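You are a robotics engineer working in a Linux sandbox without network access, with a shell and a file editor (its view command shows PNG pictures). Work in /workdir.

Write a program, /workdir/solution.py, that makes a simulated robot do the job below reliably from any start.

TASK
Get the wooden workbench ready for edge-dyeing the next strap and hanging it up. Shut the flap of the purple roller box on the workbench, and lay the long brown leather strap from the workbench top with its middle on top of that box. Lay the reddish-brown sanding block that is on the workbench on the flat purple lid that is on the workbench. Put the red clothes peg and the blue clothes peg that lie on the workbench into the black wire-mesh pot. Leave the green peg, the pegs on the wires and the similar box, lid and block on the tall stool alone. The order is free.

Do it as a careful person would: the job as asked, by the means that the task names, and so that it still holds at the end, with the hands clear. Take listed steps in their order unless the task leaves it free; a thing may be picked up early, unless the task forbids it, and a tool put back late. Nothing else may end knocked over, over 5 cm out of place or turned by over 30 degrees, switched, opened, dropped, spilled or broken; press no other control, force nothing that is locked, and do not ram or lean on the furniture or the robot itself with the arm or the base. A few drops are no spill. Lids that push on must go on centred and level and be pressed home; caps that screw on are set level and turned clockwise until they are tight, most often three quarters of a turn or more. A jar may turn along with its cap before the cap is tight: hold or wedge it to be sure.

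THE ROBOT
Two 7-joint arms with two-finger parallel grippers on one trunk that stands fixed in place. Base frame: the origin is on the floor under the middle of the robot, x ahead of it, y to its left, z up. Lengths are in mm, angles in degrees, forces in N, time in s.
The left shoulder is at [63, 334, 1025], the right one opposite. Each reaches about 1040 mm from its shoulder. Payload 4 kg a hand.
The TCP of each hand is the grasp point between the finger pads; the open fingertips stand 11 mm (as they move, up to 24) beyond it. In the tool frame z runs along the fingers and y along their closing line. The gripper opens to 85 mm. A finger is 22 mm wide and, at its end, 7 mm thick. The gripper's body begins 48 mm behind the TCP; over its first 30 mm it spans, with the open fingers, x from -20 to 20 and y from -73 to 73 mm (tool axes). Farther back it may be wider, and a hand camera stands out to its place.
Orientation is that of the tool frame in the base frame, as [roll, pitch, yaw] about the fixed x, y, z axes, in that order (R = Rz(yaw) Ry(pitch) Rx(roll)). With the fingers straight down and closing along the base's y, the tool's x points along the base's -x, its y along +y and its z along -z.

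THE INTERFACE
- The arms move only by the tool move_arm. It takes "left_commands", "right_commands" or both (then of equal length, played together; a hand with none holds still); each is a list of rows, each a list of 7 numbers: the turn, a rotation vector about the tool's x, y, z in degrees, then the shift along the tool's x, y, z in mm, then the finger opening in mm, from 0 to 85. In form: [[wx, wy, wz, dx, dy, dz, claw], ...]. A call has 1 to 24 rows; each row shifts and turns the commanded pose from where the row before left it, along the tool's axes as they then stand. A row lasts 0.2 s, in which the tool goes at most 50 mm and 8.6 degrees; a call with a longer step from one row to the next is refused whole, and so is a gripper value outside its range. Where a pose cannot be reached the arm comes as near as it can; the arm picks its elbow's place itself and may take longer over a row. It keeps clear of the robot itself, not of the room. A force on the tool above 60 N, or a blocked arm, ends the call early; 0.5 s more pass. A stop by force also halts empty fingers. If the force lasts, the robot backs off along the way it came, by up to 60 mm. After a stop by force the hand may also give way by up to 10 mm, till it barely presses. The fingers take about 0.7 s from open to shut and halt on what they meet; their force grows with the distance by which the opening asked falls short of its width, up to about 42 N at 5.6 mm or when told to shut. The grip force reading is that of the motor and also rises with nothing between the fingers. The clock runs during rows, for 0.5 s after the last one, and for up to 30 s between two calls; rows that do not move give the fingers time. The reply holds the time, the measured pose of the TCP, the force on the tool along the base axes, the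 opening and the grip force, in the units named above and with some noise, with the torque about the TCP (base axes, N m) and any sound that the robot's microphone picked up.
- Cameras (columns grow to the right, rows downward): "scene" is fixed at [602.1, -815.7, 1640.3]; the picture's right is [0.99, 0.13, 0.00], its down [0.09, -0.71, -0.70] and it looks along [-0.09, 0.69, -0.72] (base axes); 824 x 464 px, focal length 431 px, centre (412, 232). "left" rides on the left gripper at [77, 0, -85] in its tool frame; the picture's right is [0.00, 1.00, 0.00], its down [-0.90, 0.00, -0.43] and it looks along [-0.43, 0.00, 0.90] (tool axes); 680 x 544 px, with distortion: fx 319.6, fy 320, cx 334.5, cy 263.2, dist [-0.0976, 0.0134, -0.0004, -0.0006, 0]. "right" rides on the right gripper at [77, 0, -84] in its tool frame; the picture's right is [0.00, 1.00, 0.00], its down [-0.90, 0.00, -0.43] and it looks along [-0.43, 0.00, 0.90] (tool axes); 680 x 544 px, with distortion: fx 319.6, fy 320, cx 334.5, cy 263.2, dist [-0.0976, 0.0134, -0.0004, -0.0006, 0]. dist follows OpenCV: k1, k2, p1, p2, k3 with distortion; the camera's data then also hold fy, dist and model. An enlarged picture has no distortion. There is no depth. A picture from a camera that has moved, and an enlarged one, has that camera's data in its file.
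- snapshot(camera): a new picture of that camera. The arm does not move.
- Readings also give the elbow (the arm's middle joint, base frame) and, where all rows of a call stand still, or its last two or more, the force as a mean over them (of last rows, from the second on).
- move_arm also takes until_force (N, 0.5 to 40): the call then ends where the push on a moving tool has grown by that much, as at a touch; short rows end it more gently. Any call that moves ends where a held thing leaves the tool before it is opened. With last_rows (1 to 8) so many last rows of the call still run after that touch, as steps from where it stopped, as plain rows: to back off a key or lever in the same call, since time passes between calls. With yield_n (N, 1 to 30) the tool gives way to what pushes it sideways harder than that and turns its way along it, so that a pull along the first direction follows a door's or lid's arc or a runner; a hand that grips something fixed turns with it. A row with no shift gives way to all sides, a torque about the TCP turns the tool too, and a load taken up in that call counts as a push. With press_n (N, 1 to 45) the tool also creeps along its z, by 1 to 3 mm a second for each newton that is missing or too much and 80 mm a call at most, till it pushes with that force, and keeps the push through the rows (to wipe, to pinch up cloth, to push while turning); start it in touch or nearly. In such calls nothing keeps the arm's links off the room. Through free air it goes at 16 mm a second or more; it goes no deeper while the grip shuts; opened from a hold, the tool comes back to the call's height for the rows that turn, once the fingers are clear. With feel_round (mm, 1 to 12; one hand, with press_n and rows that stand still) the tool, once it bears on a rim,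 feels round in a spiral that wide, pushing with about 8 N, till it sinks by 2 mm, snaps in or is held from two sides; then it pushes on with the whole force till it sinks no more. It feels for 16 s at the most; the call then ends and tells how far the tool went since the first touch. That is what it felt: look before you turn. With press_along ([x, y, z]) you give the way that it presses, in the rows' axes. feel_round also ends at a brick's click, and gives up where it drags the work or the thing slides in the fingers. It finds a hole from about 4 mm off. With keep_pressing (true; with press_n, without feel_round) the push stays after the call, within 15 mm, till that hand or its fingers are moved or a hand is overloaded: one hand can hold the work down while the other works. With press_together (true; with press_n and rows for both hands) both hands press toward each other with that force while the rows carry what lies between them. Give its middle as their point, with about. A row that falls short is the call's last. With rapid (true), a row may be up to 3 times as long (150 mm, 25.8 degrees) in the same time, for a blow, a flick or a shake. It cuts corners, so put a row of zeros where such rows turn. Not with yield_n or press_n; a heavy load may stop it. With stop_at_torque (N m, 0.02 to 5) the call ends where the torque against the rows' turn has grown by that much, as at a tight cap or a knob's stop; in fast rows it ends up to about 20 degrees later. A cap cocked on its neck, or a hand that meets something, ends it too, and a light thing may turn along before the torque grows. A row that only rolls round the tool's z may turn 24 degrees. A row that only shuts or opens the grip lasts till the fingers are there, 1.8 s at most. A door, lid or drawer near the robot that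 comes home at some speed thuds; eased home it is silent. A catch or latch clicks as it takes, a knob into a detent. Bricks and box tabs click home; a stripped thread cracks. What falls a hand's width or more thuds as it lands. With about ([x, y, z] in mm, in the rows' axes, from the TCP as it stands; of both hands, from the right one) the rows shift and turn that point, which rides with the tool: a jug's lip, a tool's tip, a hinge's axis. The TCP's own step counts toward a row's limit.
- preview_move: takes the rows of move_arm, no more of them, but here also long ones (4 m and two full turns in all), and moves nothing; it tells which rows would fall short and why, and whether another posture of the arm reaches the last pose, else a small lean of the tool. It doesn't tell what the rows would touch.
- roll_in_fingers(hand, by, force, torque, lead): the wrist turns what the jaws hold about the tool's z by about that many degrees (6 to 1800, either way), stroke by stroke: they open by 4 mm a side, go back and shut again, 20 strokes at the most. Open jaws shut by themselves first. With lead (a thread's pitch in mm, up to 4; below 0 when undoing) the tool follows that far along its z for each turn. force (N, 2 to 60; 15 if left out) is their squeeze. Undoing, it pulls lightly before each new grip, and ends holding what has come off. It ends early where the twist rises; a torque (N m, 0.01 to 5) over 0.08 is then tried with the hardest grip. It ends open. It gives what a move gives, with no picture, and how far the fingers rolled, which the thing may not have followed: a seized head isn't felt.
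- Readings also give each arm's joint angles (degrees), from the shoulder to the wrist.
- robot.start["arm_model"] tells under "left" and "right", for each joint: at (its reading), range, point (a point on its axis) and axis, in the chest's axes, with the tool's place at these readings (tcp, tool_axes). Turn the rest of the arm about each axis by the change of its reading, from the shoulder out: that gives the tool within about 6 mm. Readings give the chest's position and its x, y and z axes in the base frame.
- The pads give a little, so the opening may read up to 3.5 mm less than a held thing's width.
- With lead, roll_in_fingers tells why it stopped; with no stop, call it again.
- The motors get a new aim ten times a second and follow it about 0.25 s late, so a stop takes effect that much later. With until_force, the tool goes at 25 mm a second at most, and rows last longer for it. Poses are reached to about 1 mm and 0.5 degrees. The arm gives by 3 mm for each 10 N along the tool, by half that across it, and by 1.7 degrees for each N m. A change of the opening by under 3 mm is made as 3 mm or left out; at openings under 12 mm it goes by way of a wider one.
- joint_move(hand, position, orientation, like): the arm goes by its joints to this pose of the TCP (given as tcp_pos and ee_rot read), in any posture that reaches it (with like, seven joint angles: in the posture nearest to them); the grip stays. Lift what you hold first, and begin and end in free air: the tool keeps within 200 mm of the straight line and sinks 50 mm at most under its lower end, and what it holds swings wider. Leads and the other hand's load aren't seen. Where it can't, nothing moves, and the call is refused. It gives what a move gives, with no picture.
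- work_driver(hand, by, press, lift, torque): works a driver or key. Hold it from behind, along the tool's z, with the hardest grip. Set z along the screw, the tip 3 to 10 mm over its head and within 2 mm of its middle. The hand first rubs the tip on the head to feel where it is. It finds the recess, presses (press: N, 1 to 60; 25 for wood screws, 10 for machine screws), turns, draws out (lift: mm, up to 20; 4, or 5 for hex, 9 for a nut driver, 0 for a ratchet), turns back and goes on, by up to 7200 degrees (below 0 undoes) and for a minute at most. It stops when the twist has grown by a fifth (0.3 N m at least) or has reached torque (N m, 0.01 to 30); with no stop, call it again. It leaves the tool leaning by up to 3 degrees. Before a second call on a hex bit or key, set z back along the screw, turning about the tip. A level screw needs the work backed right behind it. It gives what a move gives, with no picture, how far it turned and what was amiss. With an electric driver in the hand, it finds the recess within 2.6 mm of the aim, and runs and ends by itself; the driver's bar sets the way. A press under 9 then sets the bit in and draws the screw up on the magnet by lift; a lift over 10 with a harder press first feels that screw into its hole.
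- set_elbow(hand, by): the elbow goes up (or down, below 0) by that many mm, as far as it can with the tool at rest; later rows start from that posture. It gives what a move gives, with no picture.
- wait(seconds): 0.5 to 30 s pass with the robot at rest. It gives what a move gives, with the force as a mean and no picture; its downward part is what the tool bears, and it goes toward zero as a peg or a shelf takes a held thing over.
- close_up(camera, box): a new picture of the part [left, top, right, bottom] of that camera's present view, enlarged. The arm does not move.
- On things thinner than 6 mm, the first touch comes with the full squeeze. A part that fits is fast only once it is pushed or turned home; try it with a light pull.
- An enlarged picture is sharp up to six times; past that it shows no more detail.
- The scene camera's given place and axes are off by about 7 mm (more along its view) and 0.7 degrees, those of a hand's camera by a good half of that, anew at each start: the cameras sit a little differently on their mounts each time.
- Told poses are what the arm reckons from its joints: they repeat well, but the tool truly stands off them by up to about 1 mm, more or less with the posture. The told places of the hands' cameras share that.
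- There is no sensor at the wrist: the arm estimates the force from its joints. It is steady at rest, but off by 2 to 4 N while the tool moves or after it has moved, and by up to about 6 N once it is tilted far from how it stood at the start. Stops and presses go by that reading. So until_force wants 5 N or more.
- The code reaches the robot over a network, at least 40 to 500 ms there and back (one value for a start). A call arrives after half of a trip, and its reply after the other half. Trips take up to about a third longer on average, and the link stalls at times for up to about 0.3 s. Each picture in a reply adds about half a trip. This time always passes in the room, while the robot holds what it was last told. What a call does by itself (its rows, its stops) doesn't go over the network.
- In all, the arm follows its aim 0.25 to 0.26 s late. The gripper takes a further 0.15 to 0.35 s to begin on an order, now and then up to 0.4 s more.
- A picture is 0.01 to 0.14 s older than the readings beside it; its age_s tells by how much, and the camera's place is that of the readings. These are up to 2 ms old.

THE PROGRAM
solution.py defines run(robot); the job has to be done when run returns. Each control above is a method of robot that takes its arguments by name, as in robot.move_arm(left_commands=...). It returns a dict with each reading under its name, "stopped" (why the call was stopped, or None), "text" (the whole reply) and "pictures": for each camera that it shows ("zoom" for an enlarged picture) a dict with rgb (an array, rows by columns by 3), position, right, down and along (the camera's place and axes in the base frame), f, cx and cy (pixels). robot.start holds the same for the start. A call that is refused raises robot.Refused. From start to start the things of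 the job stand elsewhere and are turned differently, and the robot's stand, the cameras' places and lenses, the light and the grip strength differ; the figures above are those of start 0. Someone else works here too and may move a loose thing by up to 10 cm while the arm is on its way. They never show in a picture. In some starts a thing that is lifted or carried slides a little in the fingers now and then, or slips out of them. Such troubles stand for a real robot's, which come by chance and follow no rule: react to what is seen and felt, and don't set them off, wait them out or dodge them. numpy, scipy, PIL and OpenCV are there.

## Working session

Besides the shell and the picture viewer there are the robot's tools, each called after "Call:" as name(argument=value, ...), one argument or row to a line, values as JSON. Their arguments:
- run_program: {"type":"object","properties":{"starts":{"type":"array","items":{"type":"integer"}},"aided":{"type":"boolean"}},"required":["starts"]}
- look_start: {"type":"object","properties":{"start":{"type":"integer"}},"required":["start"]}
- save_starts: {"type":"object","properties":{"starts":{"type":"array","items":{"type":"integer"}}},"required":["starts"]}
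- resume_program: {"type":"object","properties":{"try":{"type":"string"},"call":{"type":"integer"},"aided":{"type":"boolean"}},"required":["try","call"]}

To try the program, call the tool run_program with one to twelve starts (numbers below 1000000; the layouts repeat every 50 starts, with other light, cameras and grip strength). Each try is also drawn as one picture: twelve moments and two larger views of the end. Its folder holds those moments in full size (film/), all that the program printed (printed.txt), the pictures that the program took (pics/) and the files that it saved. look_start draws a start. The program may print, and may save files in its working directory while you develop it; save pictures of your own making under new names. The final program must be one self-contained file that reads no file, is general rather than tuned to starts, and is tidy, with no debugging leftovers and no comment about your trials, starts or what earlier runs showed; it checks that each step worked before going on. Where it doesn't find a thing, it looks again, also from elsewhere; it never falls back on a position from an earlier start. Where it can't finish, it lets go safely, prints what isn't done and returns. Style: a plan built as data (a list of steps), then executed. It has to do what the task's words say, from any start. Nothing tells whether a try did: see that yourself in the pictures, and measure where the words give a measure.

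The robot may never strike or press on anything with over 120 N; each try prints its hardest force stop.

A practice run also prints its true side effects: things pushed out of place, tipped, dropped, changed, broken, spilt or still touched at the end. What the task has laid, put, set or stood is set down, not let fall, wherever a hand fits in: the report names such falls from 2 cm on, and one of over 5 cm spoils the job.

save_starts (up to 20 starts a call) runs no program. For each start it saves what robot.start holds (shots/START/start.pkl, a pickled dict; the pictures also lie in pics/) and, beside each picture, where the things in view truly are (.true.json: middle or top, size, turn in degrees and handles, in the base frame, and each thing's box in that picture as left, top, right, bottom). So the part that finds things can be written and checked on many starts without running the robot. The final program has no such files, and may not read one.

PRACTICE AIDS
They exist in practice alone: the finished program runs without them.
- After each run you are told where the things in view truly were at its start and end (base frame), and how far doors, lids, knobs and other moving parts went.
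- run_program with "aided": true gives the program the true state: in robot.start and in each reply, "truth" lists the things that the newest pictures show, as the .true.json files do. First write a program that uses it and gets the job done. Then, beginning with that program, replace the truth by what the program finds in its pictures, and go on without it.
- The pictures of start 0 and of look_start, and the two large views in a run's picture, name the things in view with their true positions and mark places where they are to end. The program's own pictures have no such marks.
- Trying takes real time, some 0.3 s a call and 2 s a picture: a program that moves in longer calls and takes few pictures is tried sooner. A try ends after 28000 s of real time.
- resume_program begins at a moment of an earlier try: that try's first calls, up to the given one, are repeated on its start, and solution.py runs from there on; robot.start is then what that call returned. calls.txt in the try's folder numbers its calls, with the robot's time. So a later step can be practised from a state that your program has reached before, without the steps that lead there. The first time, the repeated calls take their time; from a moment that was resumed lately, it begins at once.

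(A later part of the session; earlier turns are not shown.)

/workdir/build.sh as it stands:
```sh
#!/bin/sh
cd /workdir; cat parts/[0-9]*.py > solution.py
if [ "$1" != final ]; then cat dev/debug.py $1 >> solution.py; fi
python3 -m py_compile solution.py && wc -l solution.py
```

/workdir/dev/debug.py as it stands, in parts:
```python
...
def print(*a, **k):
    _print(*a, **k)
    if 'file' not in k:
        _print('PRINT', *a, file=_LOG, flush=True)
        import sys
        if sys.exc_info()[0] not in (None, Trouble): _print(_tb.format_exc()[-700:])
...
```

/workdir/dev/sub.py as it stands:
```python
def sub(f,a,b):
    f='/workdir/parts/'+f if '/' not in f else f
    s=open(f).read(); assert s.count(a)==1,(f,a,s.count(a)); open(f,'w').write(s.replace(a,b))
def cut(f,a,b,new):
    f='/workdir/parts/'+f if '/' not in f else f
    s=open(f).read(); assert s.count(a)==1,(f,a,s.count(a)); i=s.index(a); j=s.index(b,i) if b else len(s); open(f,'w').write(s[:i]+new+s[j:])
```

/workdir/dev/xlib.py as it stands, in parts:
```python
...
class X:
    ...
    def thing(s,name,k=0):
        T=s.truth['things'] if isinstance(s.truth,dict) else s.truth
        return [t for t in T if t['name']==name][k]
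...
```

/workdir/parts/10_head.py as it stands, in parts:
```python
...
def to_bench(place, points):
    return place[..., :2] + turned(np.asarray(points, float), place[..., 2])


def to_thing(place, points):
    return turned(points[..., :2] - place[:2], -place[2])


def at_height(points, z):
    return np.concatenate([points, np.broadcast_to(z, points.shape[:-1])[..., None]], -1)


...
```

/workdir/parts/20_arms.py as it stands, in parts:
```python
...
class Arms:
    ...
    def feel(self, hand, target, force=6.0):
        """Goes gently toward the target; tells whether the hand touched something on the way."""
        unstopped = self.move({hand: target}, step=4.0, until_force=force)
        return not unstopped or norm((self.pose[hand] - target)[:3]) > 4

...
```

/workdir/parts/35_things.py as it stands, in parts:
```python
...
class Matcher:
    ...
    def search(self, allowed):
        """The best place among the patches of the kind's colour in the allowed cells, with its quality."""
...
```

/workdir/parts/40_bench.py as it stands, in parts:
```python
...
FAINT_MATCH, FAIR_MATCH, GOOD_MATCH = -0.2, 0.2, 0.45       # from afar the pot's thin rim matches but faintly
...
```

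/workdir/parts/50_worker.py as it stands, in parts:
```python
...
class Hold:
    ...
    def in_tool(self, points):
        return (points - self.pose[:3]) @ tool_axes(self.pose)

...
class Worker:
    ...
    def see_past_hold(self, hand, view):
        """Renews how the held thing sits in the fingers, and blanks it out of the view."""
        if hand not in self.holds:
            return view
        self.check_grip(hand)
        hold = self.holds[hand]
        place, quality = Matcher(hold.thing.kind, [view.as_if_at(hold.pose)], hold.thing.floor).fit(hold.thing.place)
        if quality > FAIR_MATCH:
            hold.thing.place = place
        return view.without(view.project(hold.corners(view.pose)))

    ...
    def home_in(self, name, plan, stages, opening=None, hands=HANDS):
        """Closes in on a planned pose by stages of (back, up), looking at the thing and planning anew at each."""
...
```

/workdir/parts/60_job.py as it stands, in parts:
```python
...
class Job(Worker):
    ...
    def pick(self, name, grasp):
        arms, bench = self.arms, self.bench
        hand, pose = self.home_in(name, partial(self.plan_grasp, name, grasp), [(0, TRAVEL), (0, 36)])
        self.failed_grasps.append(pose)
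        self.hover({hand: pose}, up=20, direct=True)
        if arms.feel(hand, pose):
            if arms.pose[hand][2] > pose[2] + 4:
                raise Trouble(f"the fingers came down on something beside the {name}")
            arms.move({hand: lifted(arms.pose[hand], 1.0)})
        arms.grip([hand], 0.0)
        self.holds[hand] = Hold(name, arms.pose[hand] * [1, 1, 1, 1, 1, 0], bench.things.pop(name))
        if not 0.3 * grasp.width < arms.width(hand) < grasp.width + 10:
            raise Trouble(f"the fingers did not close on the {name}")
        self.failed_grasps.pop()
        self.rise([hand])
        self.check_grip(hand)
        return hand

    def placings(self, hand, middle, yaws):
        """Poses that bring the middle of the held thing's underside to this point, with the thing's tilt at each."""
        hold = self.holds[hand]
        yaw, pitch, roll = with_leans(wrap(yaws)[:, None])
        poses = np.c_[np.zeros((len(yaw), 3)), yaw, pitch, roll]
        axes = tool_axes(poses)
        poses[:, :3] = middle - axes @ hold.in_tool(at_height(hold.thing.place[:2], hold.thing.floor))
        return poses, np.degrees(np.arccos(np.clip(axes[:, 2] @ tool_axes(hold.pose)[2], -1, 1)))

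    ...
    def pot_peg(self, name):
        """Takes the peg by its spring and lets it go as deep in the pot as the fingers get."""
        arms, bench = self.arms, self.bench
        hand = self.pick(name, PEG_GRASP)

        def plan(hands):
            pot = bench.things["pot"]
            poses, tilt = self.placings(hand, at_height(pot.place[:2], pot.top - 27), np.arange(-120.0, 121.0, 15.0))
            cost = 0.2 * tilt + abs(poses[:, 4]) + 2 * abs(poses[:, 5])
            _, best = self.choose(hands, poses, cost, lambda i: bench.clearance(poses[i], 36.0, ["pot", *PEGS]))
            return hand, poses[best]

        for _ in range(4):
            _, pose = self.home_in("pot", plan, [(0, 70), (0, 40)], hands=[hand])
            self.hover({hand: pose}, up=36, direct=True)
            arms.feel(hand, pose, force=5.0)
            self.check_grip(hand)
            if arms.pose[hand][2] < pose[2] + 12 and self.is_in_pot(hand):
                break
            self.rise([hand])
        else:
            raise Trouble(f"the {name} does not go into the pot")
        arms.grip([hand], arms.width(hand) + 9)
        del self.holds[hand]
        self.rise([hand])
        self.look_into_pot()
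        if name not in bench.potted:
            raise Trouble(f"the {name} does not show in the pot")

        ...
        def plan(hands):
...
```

```bash
cd /workdir && for r in 028_start120 028_start113; do echo $r; grep -B42 -E "does not go into" runs/$r/log.txt | grep -E '^(   t|choose)' | sed -E 's/  +/ /g; s/q\[[^]]*\]//g; s/ l \[.* r \[/ r [/' | cut -c1-170 | tail -12; done
```

```text
028_start120
choose right [ 682.2 -363.3 870.8 -45. 0. 0. ] cost 0.0 clear [129.9]
 t165.3 r [ 681.5 -364.6 906.3 -44.8 0.1 0. ] w26.3 F[-0.4 1. -1.2]  
 t167.2 r [ 681.3 -363.9 891.7 -44.8 0.1 0. ] w26.3 F[-1. 2.3 -0.7]  stopped in row 6 (right hand): the force on the tool changed by as muc 
 t168.5 r [ 681.6 -364.1 938.8 -44.8 0.1 0. ] w26.3 F[-1.3 2.1 -0.2]  
choose right [ 682.2 -363.3 870.8 -45. 0. 0. ] cost 0.0 clear [129.9]
 t169.5 r [ 682.4 -363.2 940.9 -45.2 0.2 0. ] w26.3 F[ 0.3 1.5 -0.6]  
choose right [ 681.5 -362.8 870.8 -45. 0. 0. ] cost 0.0 clear [129.2]
 t172.3 r [ 681.6 -362.3 910.5 -45.3 0.1 0. ] w26.3 F[-0.5 -0.1 -0.6]  
choose right [ 681.7 -363.3 870.8 -45. 0. 0. ] cost 0.0 clear [129.7]
 t173.8 r [ 682.5 -363.1 906.5 -45.3 0.1 0. ] w26.3 F[-0.3 1.4 1.3]  
 t176.1 r [ 682.8 -362.7 887.4 -45.2 -0. 0.1] w26.9 F[0.5 1. 1.4]  stopped in row 8 (right hand): the force on the tool changed by as muc 
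 t177.4 r [ 682. -363. 939.3 -45.2 -0. 0.2] w26.9 F[-1.2 1.7 0.4]  
028_start113
choose right [ 694.6 -435.6 871.6 -30. 0. 0. ] cost 0.6 clear [38.4]
 t187.3 r [ 694.5 -435.3 907. -30.2 -0. 0.1] w26.5 F[ 0.1 -1.2 -0.7]  
 t189.1 r [ 694.8 -435.5 891.9 -30.2 -0. 0.1] w26.5 F[-0.8 -0.7 0.8]  stopped in row 6 (right hand): the force on the tool changed by as muc 
 t190.2 r [ 694.2 -435.3 940.8 -30.2 -0. 0.1] w26.5 F[ 0.1 -0.8 0. ]  
choose right [ 694.6 -435.6 871.6 -30. 0. 0. ] cost 0.6 clear [38.4]
 t191.0 r [ 694.5 -435.4 942.4 -29.8 0.2 -0.2] w26.5 F[-0.6 -0.7 -1.7]  
choose right [ 694.6 -435.6 871.6 -30. 0. 0. ] cost 0.6 clear [38.4]
 t193.2 r [ 694.7 -435.9 911.6 -29.9 0.2 -0.1] w26.5 F[-0.1 -0.8 0.1]  
choose right [ 694.6 -435.6 871.6 -30. 0. 0. ] cost 0.6 clear [38.4]
 t194.4 r [ 694.4 -435.8 907.3 -29.9 0.1 -0.1] w26.5 F[ 0. -0.7 0.3]  
 t196.4 r [ 694.6 -435.5 892.3 -29.9 0.1 -0.2] w26.5 F[-1.3 0.1 0.5]  stopped in row 7 (right hand): the force on the tool changed by as muc 
 t197.4 r [ 693.7 -435.8 939.9 -29.9 0.2 -0.1] w26.5 F[-0.3 -0.8 -1. ]  
```

```bash
cd /workdir && python3 - <<'EOF'
import glob,re,numpy as np
n=0
for f in sorted(glob.glob('runs/02[0-8]*/log.txt')+glob.glob('runs/01*/log.txt')):
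    st=None; prev=None; out=[]
    for l in open(f):
        if l.startswith('==== STEP'): st=l
        if st and 'peg' in st and l.startswith('   t') and 'stopped in row' in l:
            h='l' if '(left' in l else 'r'
            m=re.search(r' %s \[([^\]]*)\] w([\d.]+) F\[([^\]]*)\]'%h,l); p=[float(x) for x in m[1].split()]; F=[float(x) for x in m[3].split()]
            if p[2]>850: out.append(f"{h}{p[2]:.0f}/{F[2]:.0f}")
    n+=1
    if out: print(f.split('/')[1],*out)
print(n)
EOF
grep -m3 "stopped in row" runs/028_start113/log.txt | sed -E 's/  +/ /g; s/q\[[^]]*\]//g' | cut -c1-190; grep -n -B30 "does not go into" runs/028_start113/log.txt | grep -E "view|fit (grey|blue)" | sed -E 's/  +/ /g' | cut -c1-250 | tail -4
```

```text
011_start8 r878/1
015_start0 r877/0
018_start15 r878/2
028_start113 r892/0 r892/1 r892/1 r892/0
028_start120 r898/-1 r896/1 r892/-1 r887/1 r902/-1 r898/-0 r894/1 r899/1
69
 t43.4 l [622.2 519.1 802.4 0.1 15.2 -0.2] w0.0 F[-0.3 1.2 0.2]  r [ 429.7 -538.9 1068.9 -0.2 10.3 0.2] w85.3 F[-0.7 -0.4 0.9]  stopped in row 18 (left hand): the force on the tool changed b
 t63.5 l [ 429.7 539.7 1070.5 0.1 9.8 -0.1] w0.0 F[-0.6 1.5 0.4]  r [692.8 -43.4 803.4 0.2 15.1 0. ] w0.0 F[-0.6 -0.7 2.7]  stopped in row 18 (right hand): the force on the tool changed by a
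 t107.7 l [ 429.8 539.3 1070.7 0. 10. -0.1] w85.3 F[ 0.5 1.6 -0.7]  r [ 642.1 -221.6 836.9 129.9 -0. 0. ] w0.0 F[-0.3 -0.9 2.7]  stopped in row 6 (right hand): the force on the tool changed 
169-view 31 right [('ng block', [723, 384, 808], -175.0), (' box lid', [624, 133, 810], 54.0), ('thes peg', [692, -432, 948], 153.0), ('pen pot', [700, -425, 849], -8.0), ('thes peg', [699, -425, 810], -150.0), ('box flap', [656, -230, 831], -0.0), (
170- fit grey 98.0 [ 697.5 -424.5 0. ] -> [ 697.5 -424.5 0. ] q0.53
173-view 32 right [('ng block', [723, 384, 808], -175.0), (' box lid', [624, 133, 810], 54.0), ('thes peg', [692, -431, 917], 153.0), ('pen pot', [700, -425, 849], -8.0), ('thes peg', [699, -425, 810], -150.0), ('box flap', [656, -230, 831], -0.0), (
174- fit grey 98.0 [ 697.5 -424.5 0. ] -> [ 697.5 -424.5 0. ] q0.48
```

```bash
cd /workdir && awk '/==== STEP put the blue/{f=1} f' runs/028_start113/log.txt | grep -E '^(   t|choose|     fit blue)' | head -17 | sed -E 's/  +/ /g; s/q\[[^]]*\]//g; s/ l \[.* r \[/ r [/' | cut -c1-120; echo;  awk '/==== STEP put the red/{f=1} f' runs/028_start120/log.txt | grep -E '^(   t|choose|     fit red)' | head -19 | tail -14| sed -E 's/  +/ /g; s/q\[[^]]*\]//g; s/ l \[.* r \[/ r [/' | cut -c1-120;  grep -n -B12 "does not go into" runs/028_start120/log.txt | grep -E "view|fit (grey|blue)" | sed -E 's/  +/ /g' | cut -c1-250 | head -2
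```

```text
choose right [ 742.4 -186.6 801.1 -43. -6. 0. ] cost 16.2 clear [8.1]
 t152.6 r [ 742. -186.6 942.7 -43.1 -2.6 4.8] w52.0 F[-1. -1.7 0.1]  
 fit blue 13.0 [ 741.3 -183.8 291. ] -> [ 740.5 -178.8 288.5] q0.60
choose right [ 741.5 -181.6 800.5 -37.5 -3. 0. ] cost 35.0 clear [7.5]
 t158.9 r [ 740.7 -180.6 836.4 -37.8 -3.1 -0.1] w52.0 F[ 0.5 -0.3 0.3]  
 fit blue 13.0 [ 740.5 -178.8 288.5] -> [ 740.6 -179.2 289.5] q0.62
choose right [ 741.6 -182.1 800.5 -36.5 -3. 0. ] cost 35.0 clear [8.5]
 t161.8 r [ 740.2 -181.1 821.3 -36.8 -3.2 -0.2] w52.0 F[ 0.1 -0.7 -1.2]  
 t163.6 r [ 740.4 -181.6 801.4 -36.8 -3.2 -0.2] w52.0 F[-0.8 -0.9 0. ]  
 t165.4 r [ 740.3 -181.1 801.6 -36.7 -3.2 -0.1] w26.5 F[-0.8 -1. 1. ]  
 t167.4 r [ 740.8 -181.7 940.3 -36.6 -0.6 2.8] w26.5 F[ 0.3 -1.6 -0.2]  
choose right [ 704.8 -430.7 871.6 -30. 0. 0. ] cost 0.6 clear [43.4]
 t169.5 r [ 703.5 -429.7 942. -30.1 -0.4 0.1] w26.5 F[ 0.2 -0.6 -0.8]  
 fit blue 13.0 [ 740.6 -179.2 289.5] -> [ 745.7 -171.4 277.5] q0.23
choose right [ 694.6 -435.6 871.6 -30. 0. 0. ] cost 0.6 clear [38.4]
 t171.8 r [ 694. -435.3 912. -30.2 -0.4 0. ] w26.5 F[ 0.6 -0.6 0.7]  
choose right [ 694.6 -436.1 871.6 -30. 0. 0. ] cost 0.6 clear [37.9]

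 t133.1 r [ 790.3 -352.2 836.3 -46.3 0.4 3.4] w52.4 F[ 0. 1.5 -0.6]  
 fit red 13.0 [ 788.4 -349.7 287.5] -> [ 788.3 -349.2 287.5] q0.48
choose right [ 789.2 -352.1 799.8 -46.5 0. 3. ] cost 18.5 clear [12.2]
 t135.4 r [ 790.9 -351.3 820.5 -46.3 -0.1 3.4] w52.4 F[0.8 1.2 1.1]  
 t137.1 r [ 790.4 -351.5 800.1 -46.3 -0.1 3.4] w52.4 F[-0.9 0.4 -0.6]  
 t139.1 r [ 790.4 -351.4 800.3 -46.3 -0.1 3.4] w26.3 F[-0.8 0.5 -0.4]  
 t141.1 r [ 790.4 -351.6 938.9 -46.4 3.9 7. ] w26.3 F[ 0.9 2.1 -0.2]  
choose right [ 681.5 -366.3 870.8 -45. 0. 0. ] cost 0.0 clear [132.5]
 t143.3 r [ 683.6 -365.7 942.9 -44.8 -0.1 0.3] w26.3 F[-3. 0.2 1.2]  
 t145.0 r [ 681.6 -367.3 939.6 -45.3 -0.1 -0.2] w26.3 F[0.9 2.2 0.3]  
 fit red 13.0 [ 788.3 -349.2 287.5] -> [ 787.6 -349. 297. ] q0.49
choose right [ 682.2 -363. 870.8 -45. 0. 0. ] cost 0.0 clear [129.6]
 t147.7 r [ 681.7 -364. 909.1 -45.3 -0.1 -0.3] w26.3 F[ 0.8 1.1 -0.4]  
 fit red 13.0 [ 787.6 -349. 297. ] -> [ 788.1 -348.8 297. ] q0.49
137- fit blue 13.0 [ 787.8 -234.2 288. ] -> [ 787.5 -233.2 288. ] q0.82
138- fit grey 98.0 [ 681. -360. 0.] -> [ 680.5 -360. 0. ] q0.68
```

```bash
cd /workdir && awk '/==== STEP put the red/{f=1} /==== STEP lay the sand/{f=0} f' runs/028_start120/log.txt | python3 -c "
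import sys,re
for l in sys.stdin:
    if l.startswith('view'):
        m=[x for x in re.findall(r\"\('(thes peg|pen pot)', (\[[^\]]*\]), ([-\d.]+)\",l) if x[0]=='pen pot' or 900<eval(x[1])[2]<930]
        if len(m)>1: print(m)
    elif l.startswith('   t'):
        m=re.search(r' r \[([^\]]*)\] w([\d.]+) F\[([^\]]*)\] q\[([^\]]*)\]',l); p=[float(x) for x in m[1].split()]
        if 20<float(m[2])<30 and 850<p[2]<908.5: print('  ',p[:4],m[3],l[l.find('stopped'):][:16] if 'stopped' in l else '')
    elif l.startswith(('PRINT','is_in')): print(l.strip()[:60])
"
```

```text
[('pen pot', '[683, -361, 849]', '-53.0'), ('thes peg', '[680, -359, 915]', '-135.0')]
   [680.7, -364.5, 905.7, -45.3]  0.   1.7 -0.5 
   [680.8, -364.2, 897.7, -45.3]  1.9  1.5 -0.8 stopped in row 4
[('pen pot', '[683, -361, 849]', '-53.0'), ('thes peg', '[680, -359, 917]', '174.0')]
   [681.7, -362.1, 906.8, -44.8] -1.2  1.5  0.4 
   [682.5, -362.2, 896.3, -44.8] -0.6  0.2  0.8 stopped in row 5
[('pen pot', '[683, -361, 849]', '-54.0'), ('thes peg', '[681, -360, 918]', '154.0')]
   [681.5, -364.6, 906.3, -44.8] -0.4  1.  -1.2 
   [681.3, -363.9, 891.7, -44.8] -1.   2.3 -0.7 stopped in row 6
[('pen pot', '[683, -361, 849]', '-53.0'), ('thes peg', '[680, -358, 918]', '153.0')]
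   [682.5, -363.1, 906.5, -45.3] -0.3  1.4  1.3 
   [682.8, -362.7, 887.4, -45.2] 0.5 1.  1.4 stopped in row 8
PRINT put the red peg into the pot: the red peg does not go 
[('pen pot', '[683, -360, 849]', '-53.0'), ('thes peg', '[679, -357, 917]', '-59.0')]
   [681.2, -363.3, 907.7, -59.7]  0.   2.5 -0.6 
   [681.3, -362.9, 901.9, -59.7] -0.1  1.3 -0.7 stopped in row 4
[('pen pot', '[683, -360, 849]', '-53.0'), ('thes peg', '[680, -357, 917]', '-31.0')]
   [682.7, -361.1, 906.6, -60.2] -0.3  0.7 -1.8 
   [683.2, -361.4, 898.0, -60.2]  0.3  0.8 -0.3 stopped in row 5
[('pen pot', '[683, -360, 849]', '-53.0'), ('thes peg', '[679, -356, 918]', '123.0')]
   [681.4, -361.2, 906.9, -59.7]  0.   2.1 -1.  
   [681.8, -361.9, 893.6, -59.7] 0.3 0.5 0.9 stopped in row 5
[('pen pot', '[683, -360, 849]', '-53.0'), ('thes peg', '[679, -356, 918]', '119.0')]
   [681.1, -360.7, 906.5, -60.3] -1.9  1.4  1.1 
   [681.7, -360.3, 871.3, -60.2] -0.4  2.3 -0.5 
is_in_pot True
[('thes peg', '[680, -356, 918]', '-164.0'), ('pen pot', '[682, -359, 849]', '-53.0')]
   [679.2, -357.0, 907.9, -75.2] -0.1  2.6  0.  
   [679.6, -357.2, 899.0, -75.2] -2.1  1.2  1.3 stopped in row 4
[('thes peg', '[680, -357, 917]', '158.0'), ('pen pot', '[682, -359, 849]', '-53.0')]
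   [680.3, -360.0, 906.1, -75.2] -1.2  1.8  0.7 
   [680.5, -359.3, 870.6, -75.2]  0.3  1.6 -0.2 
is_in_pot True
```

```bash
cd /workdir && python3 - <<'EOF'
import glob,re,numpy as np
out={'peg':[], 'block':[]}; bias=[]
for f in sorted(glob.glob('runs/02[0-8]*/log.txt')+glob.glob('runs/01[5-9]*/log.txt')):
    st=''; hold=None; P={}
    for l in open(f):
        if l.startswith('==== STEP'): st=l; hold=None
        k='peg' if 'peg' in st else 'block' if 'block' in st else None
        if not k: continue
        if l.startswith('   t'):
            for h in 'lr':
                m=re.search(r' %s \[([^\]]*)\] w([-\d.]+)'%h,l); p=np.array([float(x) for x in m[1].split()]); w=float(m[2]); P[h]=p
                held=(20<w<30) if k=='peg' else (48<w<58)
                if held and hold is None and p[2]<830: hold=(h,p); last=None
                if hold and hold[0]==h and not held: hold=None
        col='salmon' if k=='block' else 'red' if 'red' in st else 'blue'
        if hold and l.startswith('     fit '+col):
            m=re.search(r'-> \[([^\]]*)\] q([-\d.]+)',l); pl=np.array([float(x) for x in m[1].split()]); a=np.radians(pl[2]); d=hold[1][:2]-pl[:2]
            out[k].append((float(m[2]),d@[np.cos(a),np.sin(a)],d@[-np.sin(a),np.cos(a)])); last=pl
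        if hold and k=='peg' and l.startswith('view') and last is not None and 905<P[hold[0]][2]<915:
            m={x[0]:np.array(eval(x[1])) for x in re.findall(r"\('(thes peg|pen pot)', (\[[^\]]*\])",l) if x[0]=='pen pot' or 900<eval(x[1])[2]<930}
            if len(m)==2:
                a=np.radians(last[2]+P[hold[0]][3]-hold[1][3]); d=(m['thes peg']-m['pen pot'])[:2]
                if np.hypot(*d)<12: bias.append((d@[np.cos(a),np.sin(a)],d@[-np.sin(a),np.cos(a)],*d))
np.set_printoptions(precision=2,suppress=True)
for k,v in out.items():
    v=np.array(v); print(k,len(v)); print(np.percentile(v,[0,2,10,50,90,98,100],axis=0).T)
b=np.array(bias); print(len(b),b.mean(0),b.std(0))
EOF
```

```text
peg 377
[[ -0.06   0.24   0.44   0.65   0.79   0.82   0.89]
 [-14.96  -3.87  -0.73   3.23   5.84   9.15  14.1 ]
 [ -6.62  -1.74  -1.03   0.12   1.33   3.39   4.47]]
block 143
[[  0.33   0.5    0.63   0.76   0.88   0.9    0.93]
 [-15.97  -4.08  -1.46   0.23   2.47   4.57   5.56]
 [ -4.06  -3.85  -2.63  -0.66   2.2    4.14   5.38]]
128 [-1.06 -0.78 -1.2   0.7 ] [2.49 2.04 1.99 2.5 ]
```

```bash
cd /workdir && python3 - <<'EOF'
exec(open('/workdir/dev/sub.py').read())
F='60_job.py'
sub('50_worker.py','''        if quality > FAIR_MATCH:
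            hold.thing.place = place''','''        if quality > 1.5 * FAIR_MATCH and abs(to_thing(place, hold.pose)[1]) < 6:     # the fingers keep it centred
            hold.thing.place = place''')
sub(F,'''    def placings(self, hand, middle, yaws):
        """Poses that bring the middle of the held thing's underside to this point, with the thing's tilt at each."""''','''    def placings(self, hand, point, yaws, spot=0.0):
        """Poses that bring a spot along the held thing's underside to this point, with the thing's tilt at each."""''')
sub(F,'middle - axes @ hold.in_tool(at_height(hold.thing.place[:2], hold.thing.floor))','point - axes @ hold.in_tool(at_height(to_bench(hold.thing.place, [spot, 0]), hold.thing.floor))')
sub(F,'''        def plan(hands):
            pot = bench.things["pot"]
            poses, tilt = self.placings(hand, at_height(pot.place[:2], pot.top - 27), np.arange(-120.0, 121.0, 15.0))''','''        def plan(spot, hands):
            pot = bench.things["pot"]
            poses, tilt = self.placings(hand, at_height(pot.place[:2], pot.top - 27), np.arange(-120, 121, 15), spot)''')
sub(F,'''        for _ in range(4):
            _, pose = self.home_in("pot", plan, [(0, 70), (0, 40)], hands=[hand])''','''        for spot in (-2.0, -6.0, 2.0, -10.0, 6.0):      # it barely passes the rim: one end or the other may catch
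            _, pose = self.home_in("pot", partial(plan, spot), [(0, 70), (0, 40)], hands=[hand])''')
sub(F,'arms.feel(hand, pose, force=5.0)','arms.feel(hand, pose)')
EOF
./build.sh
```

```text
1624 solution.py
```

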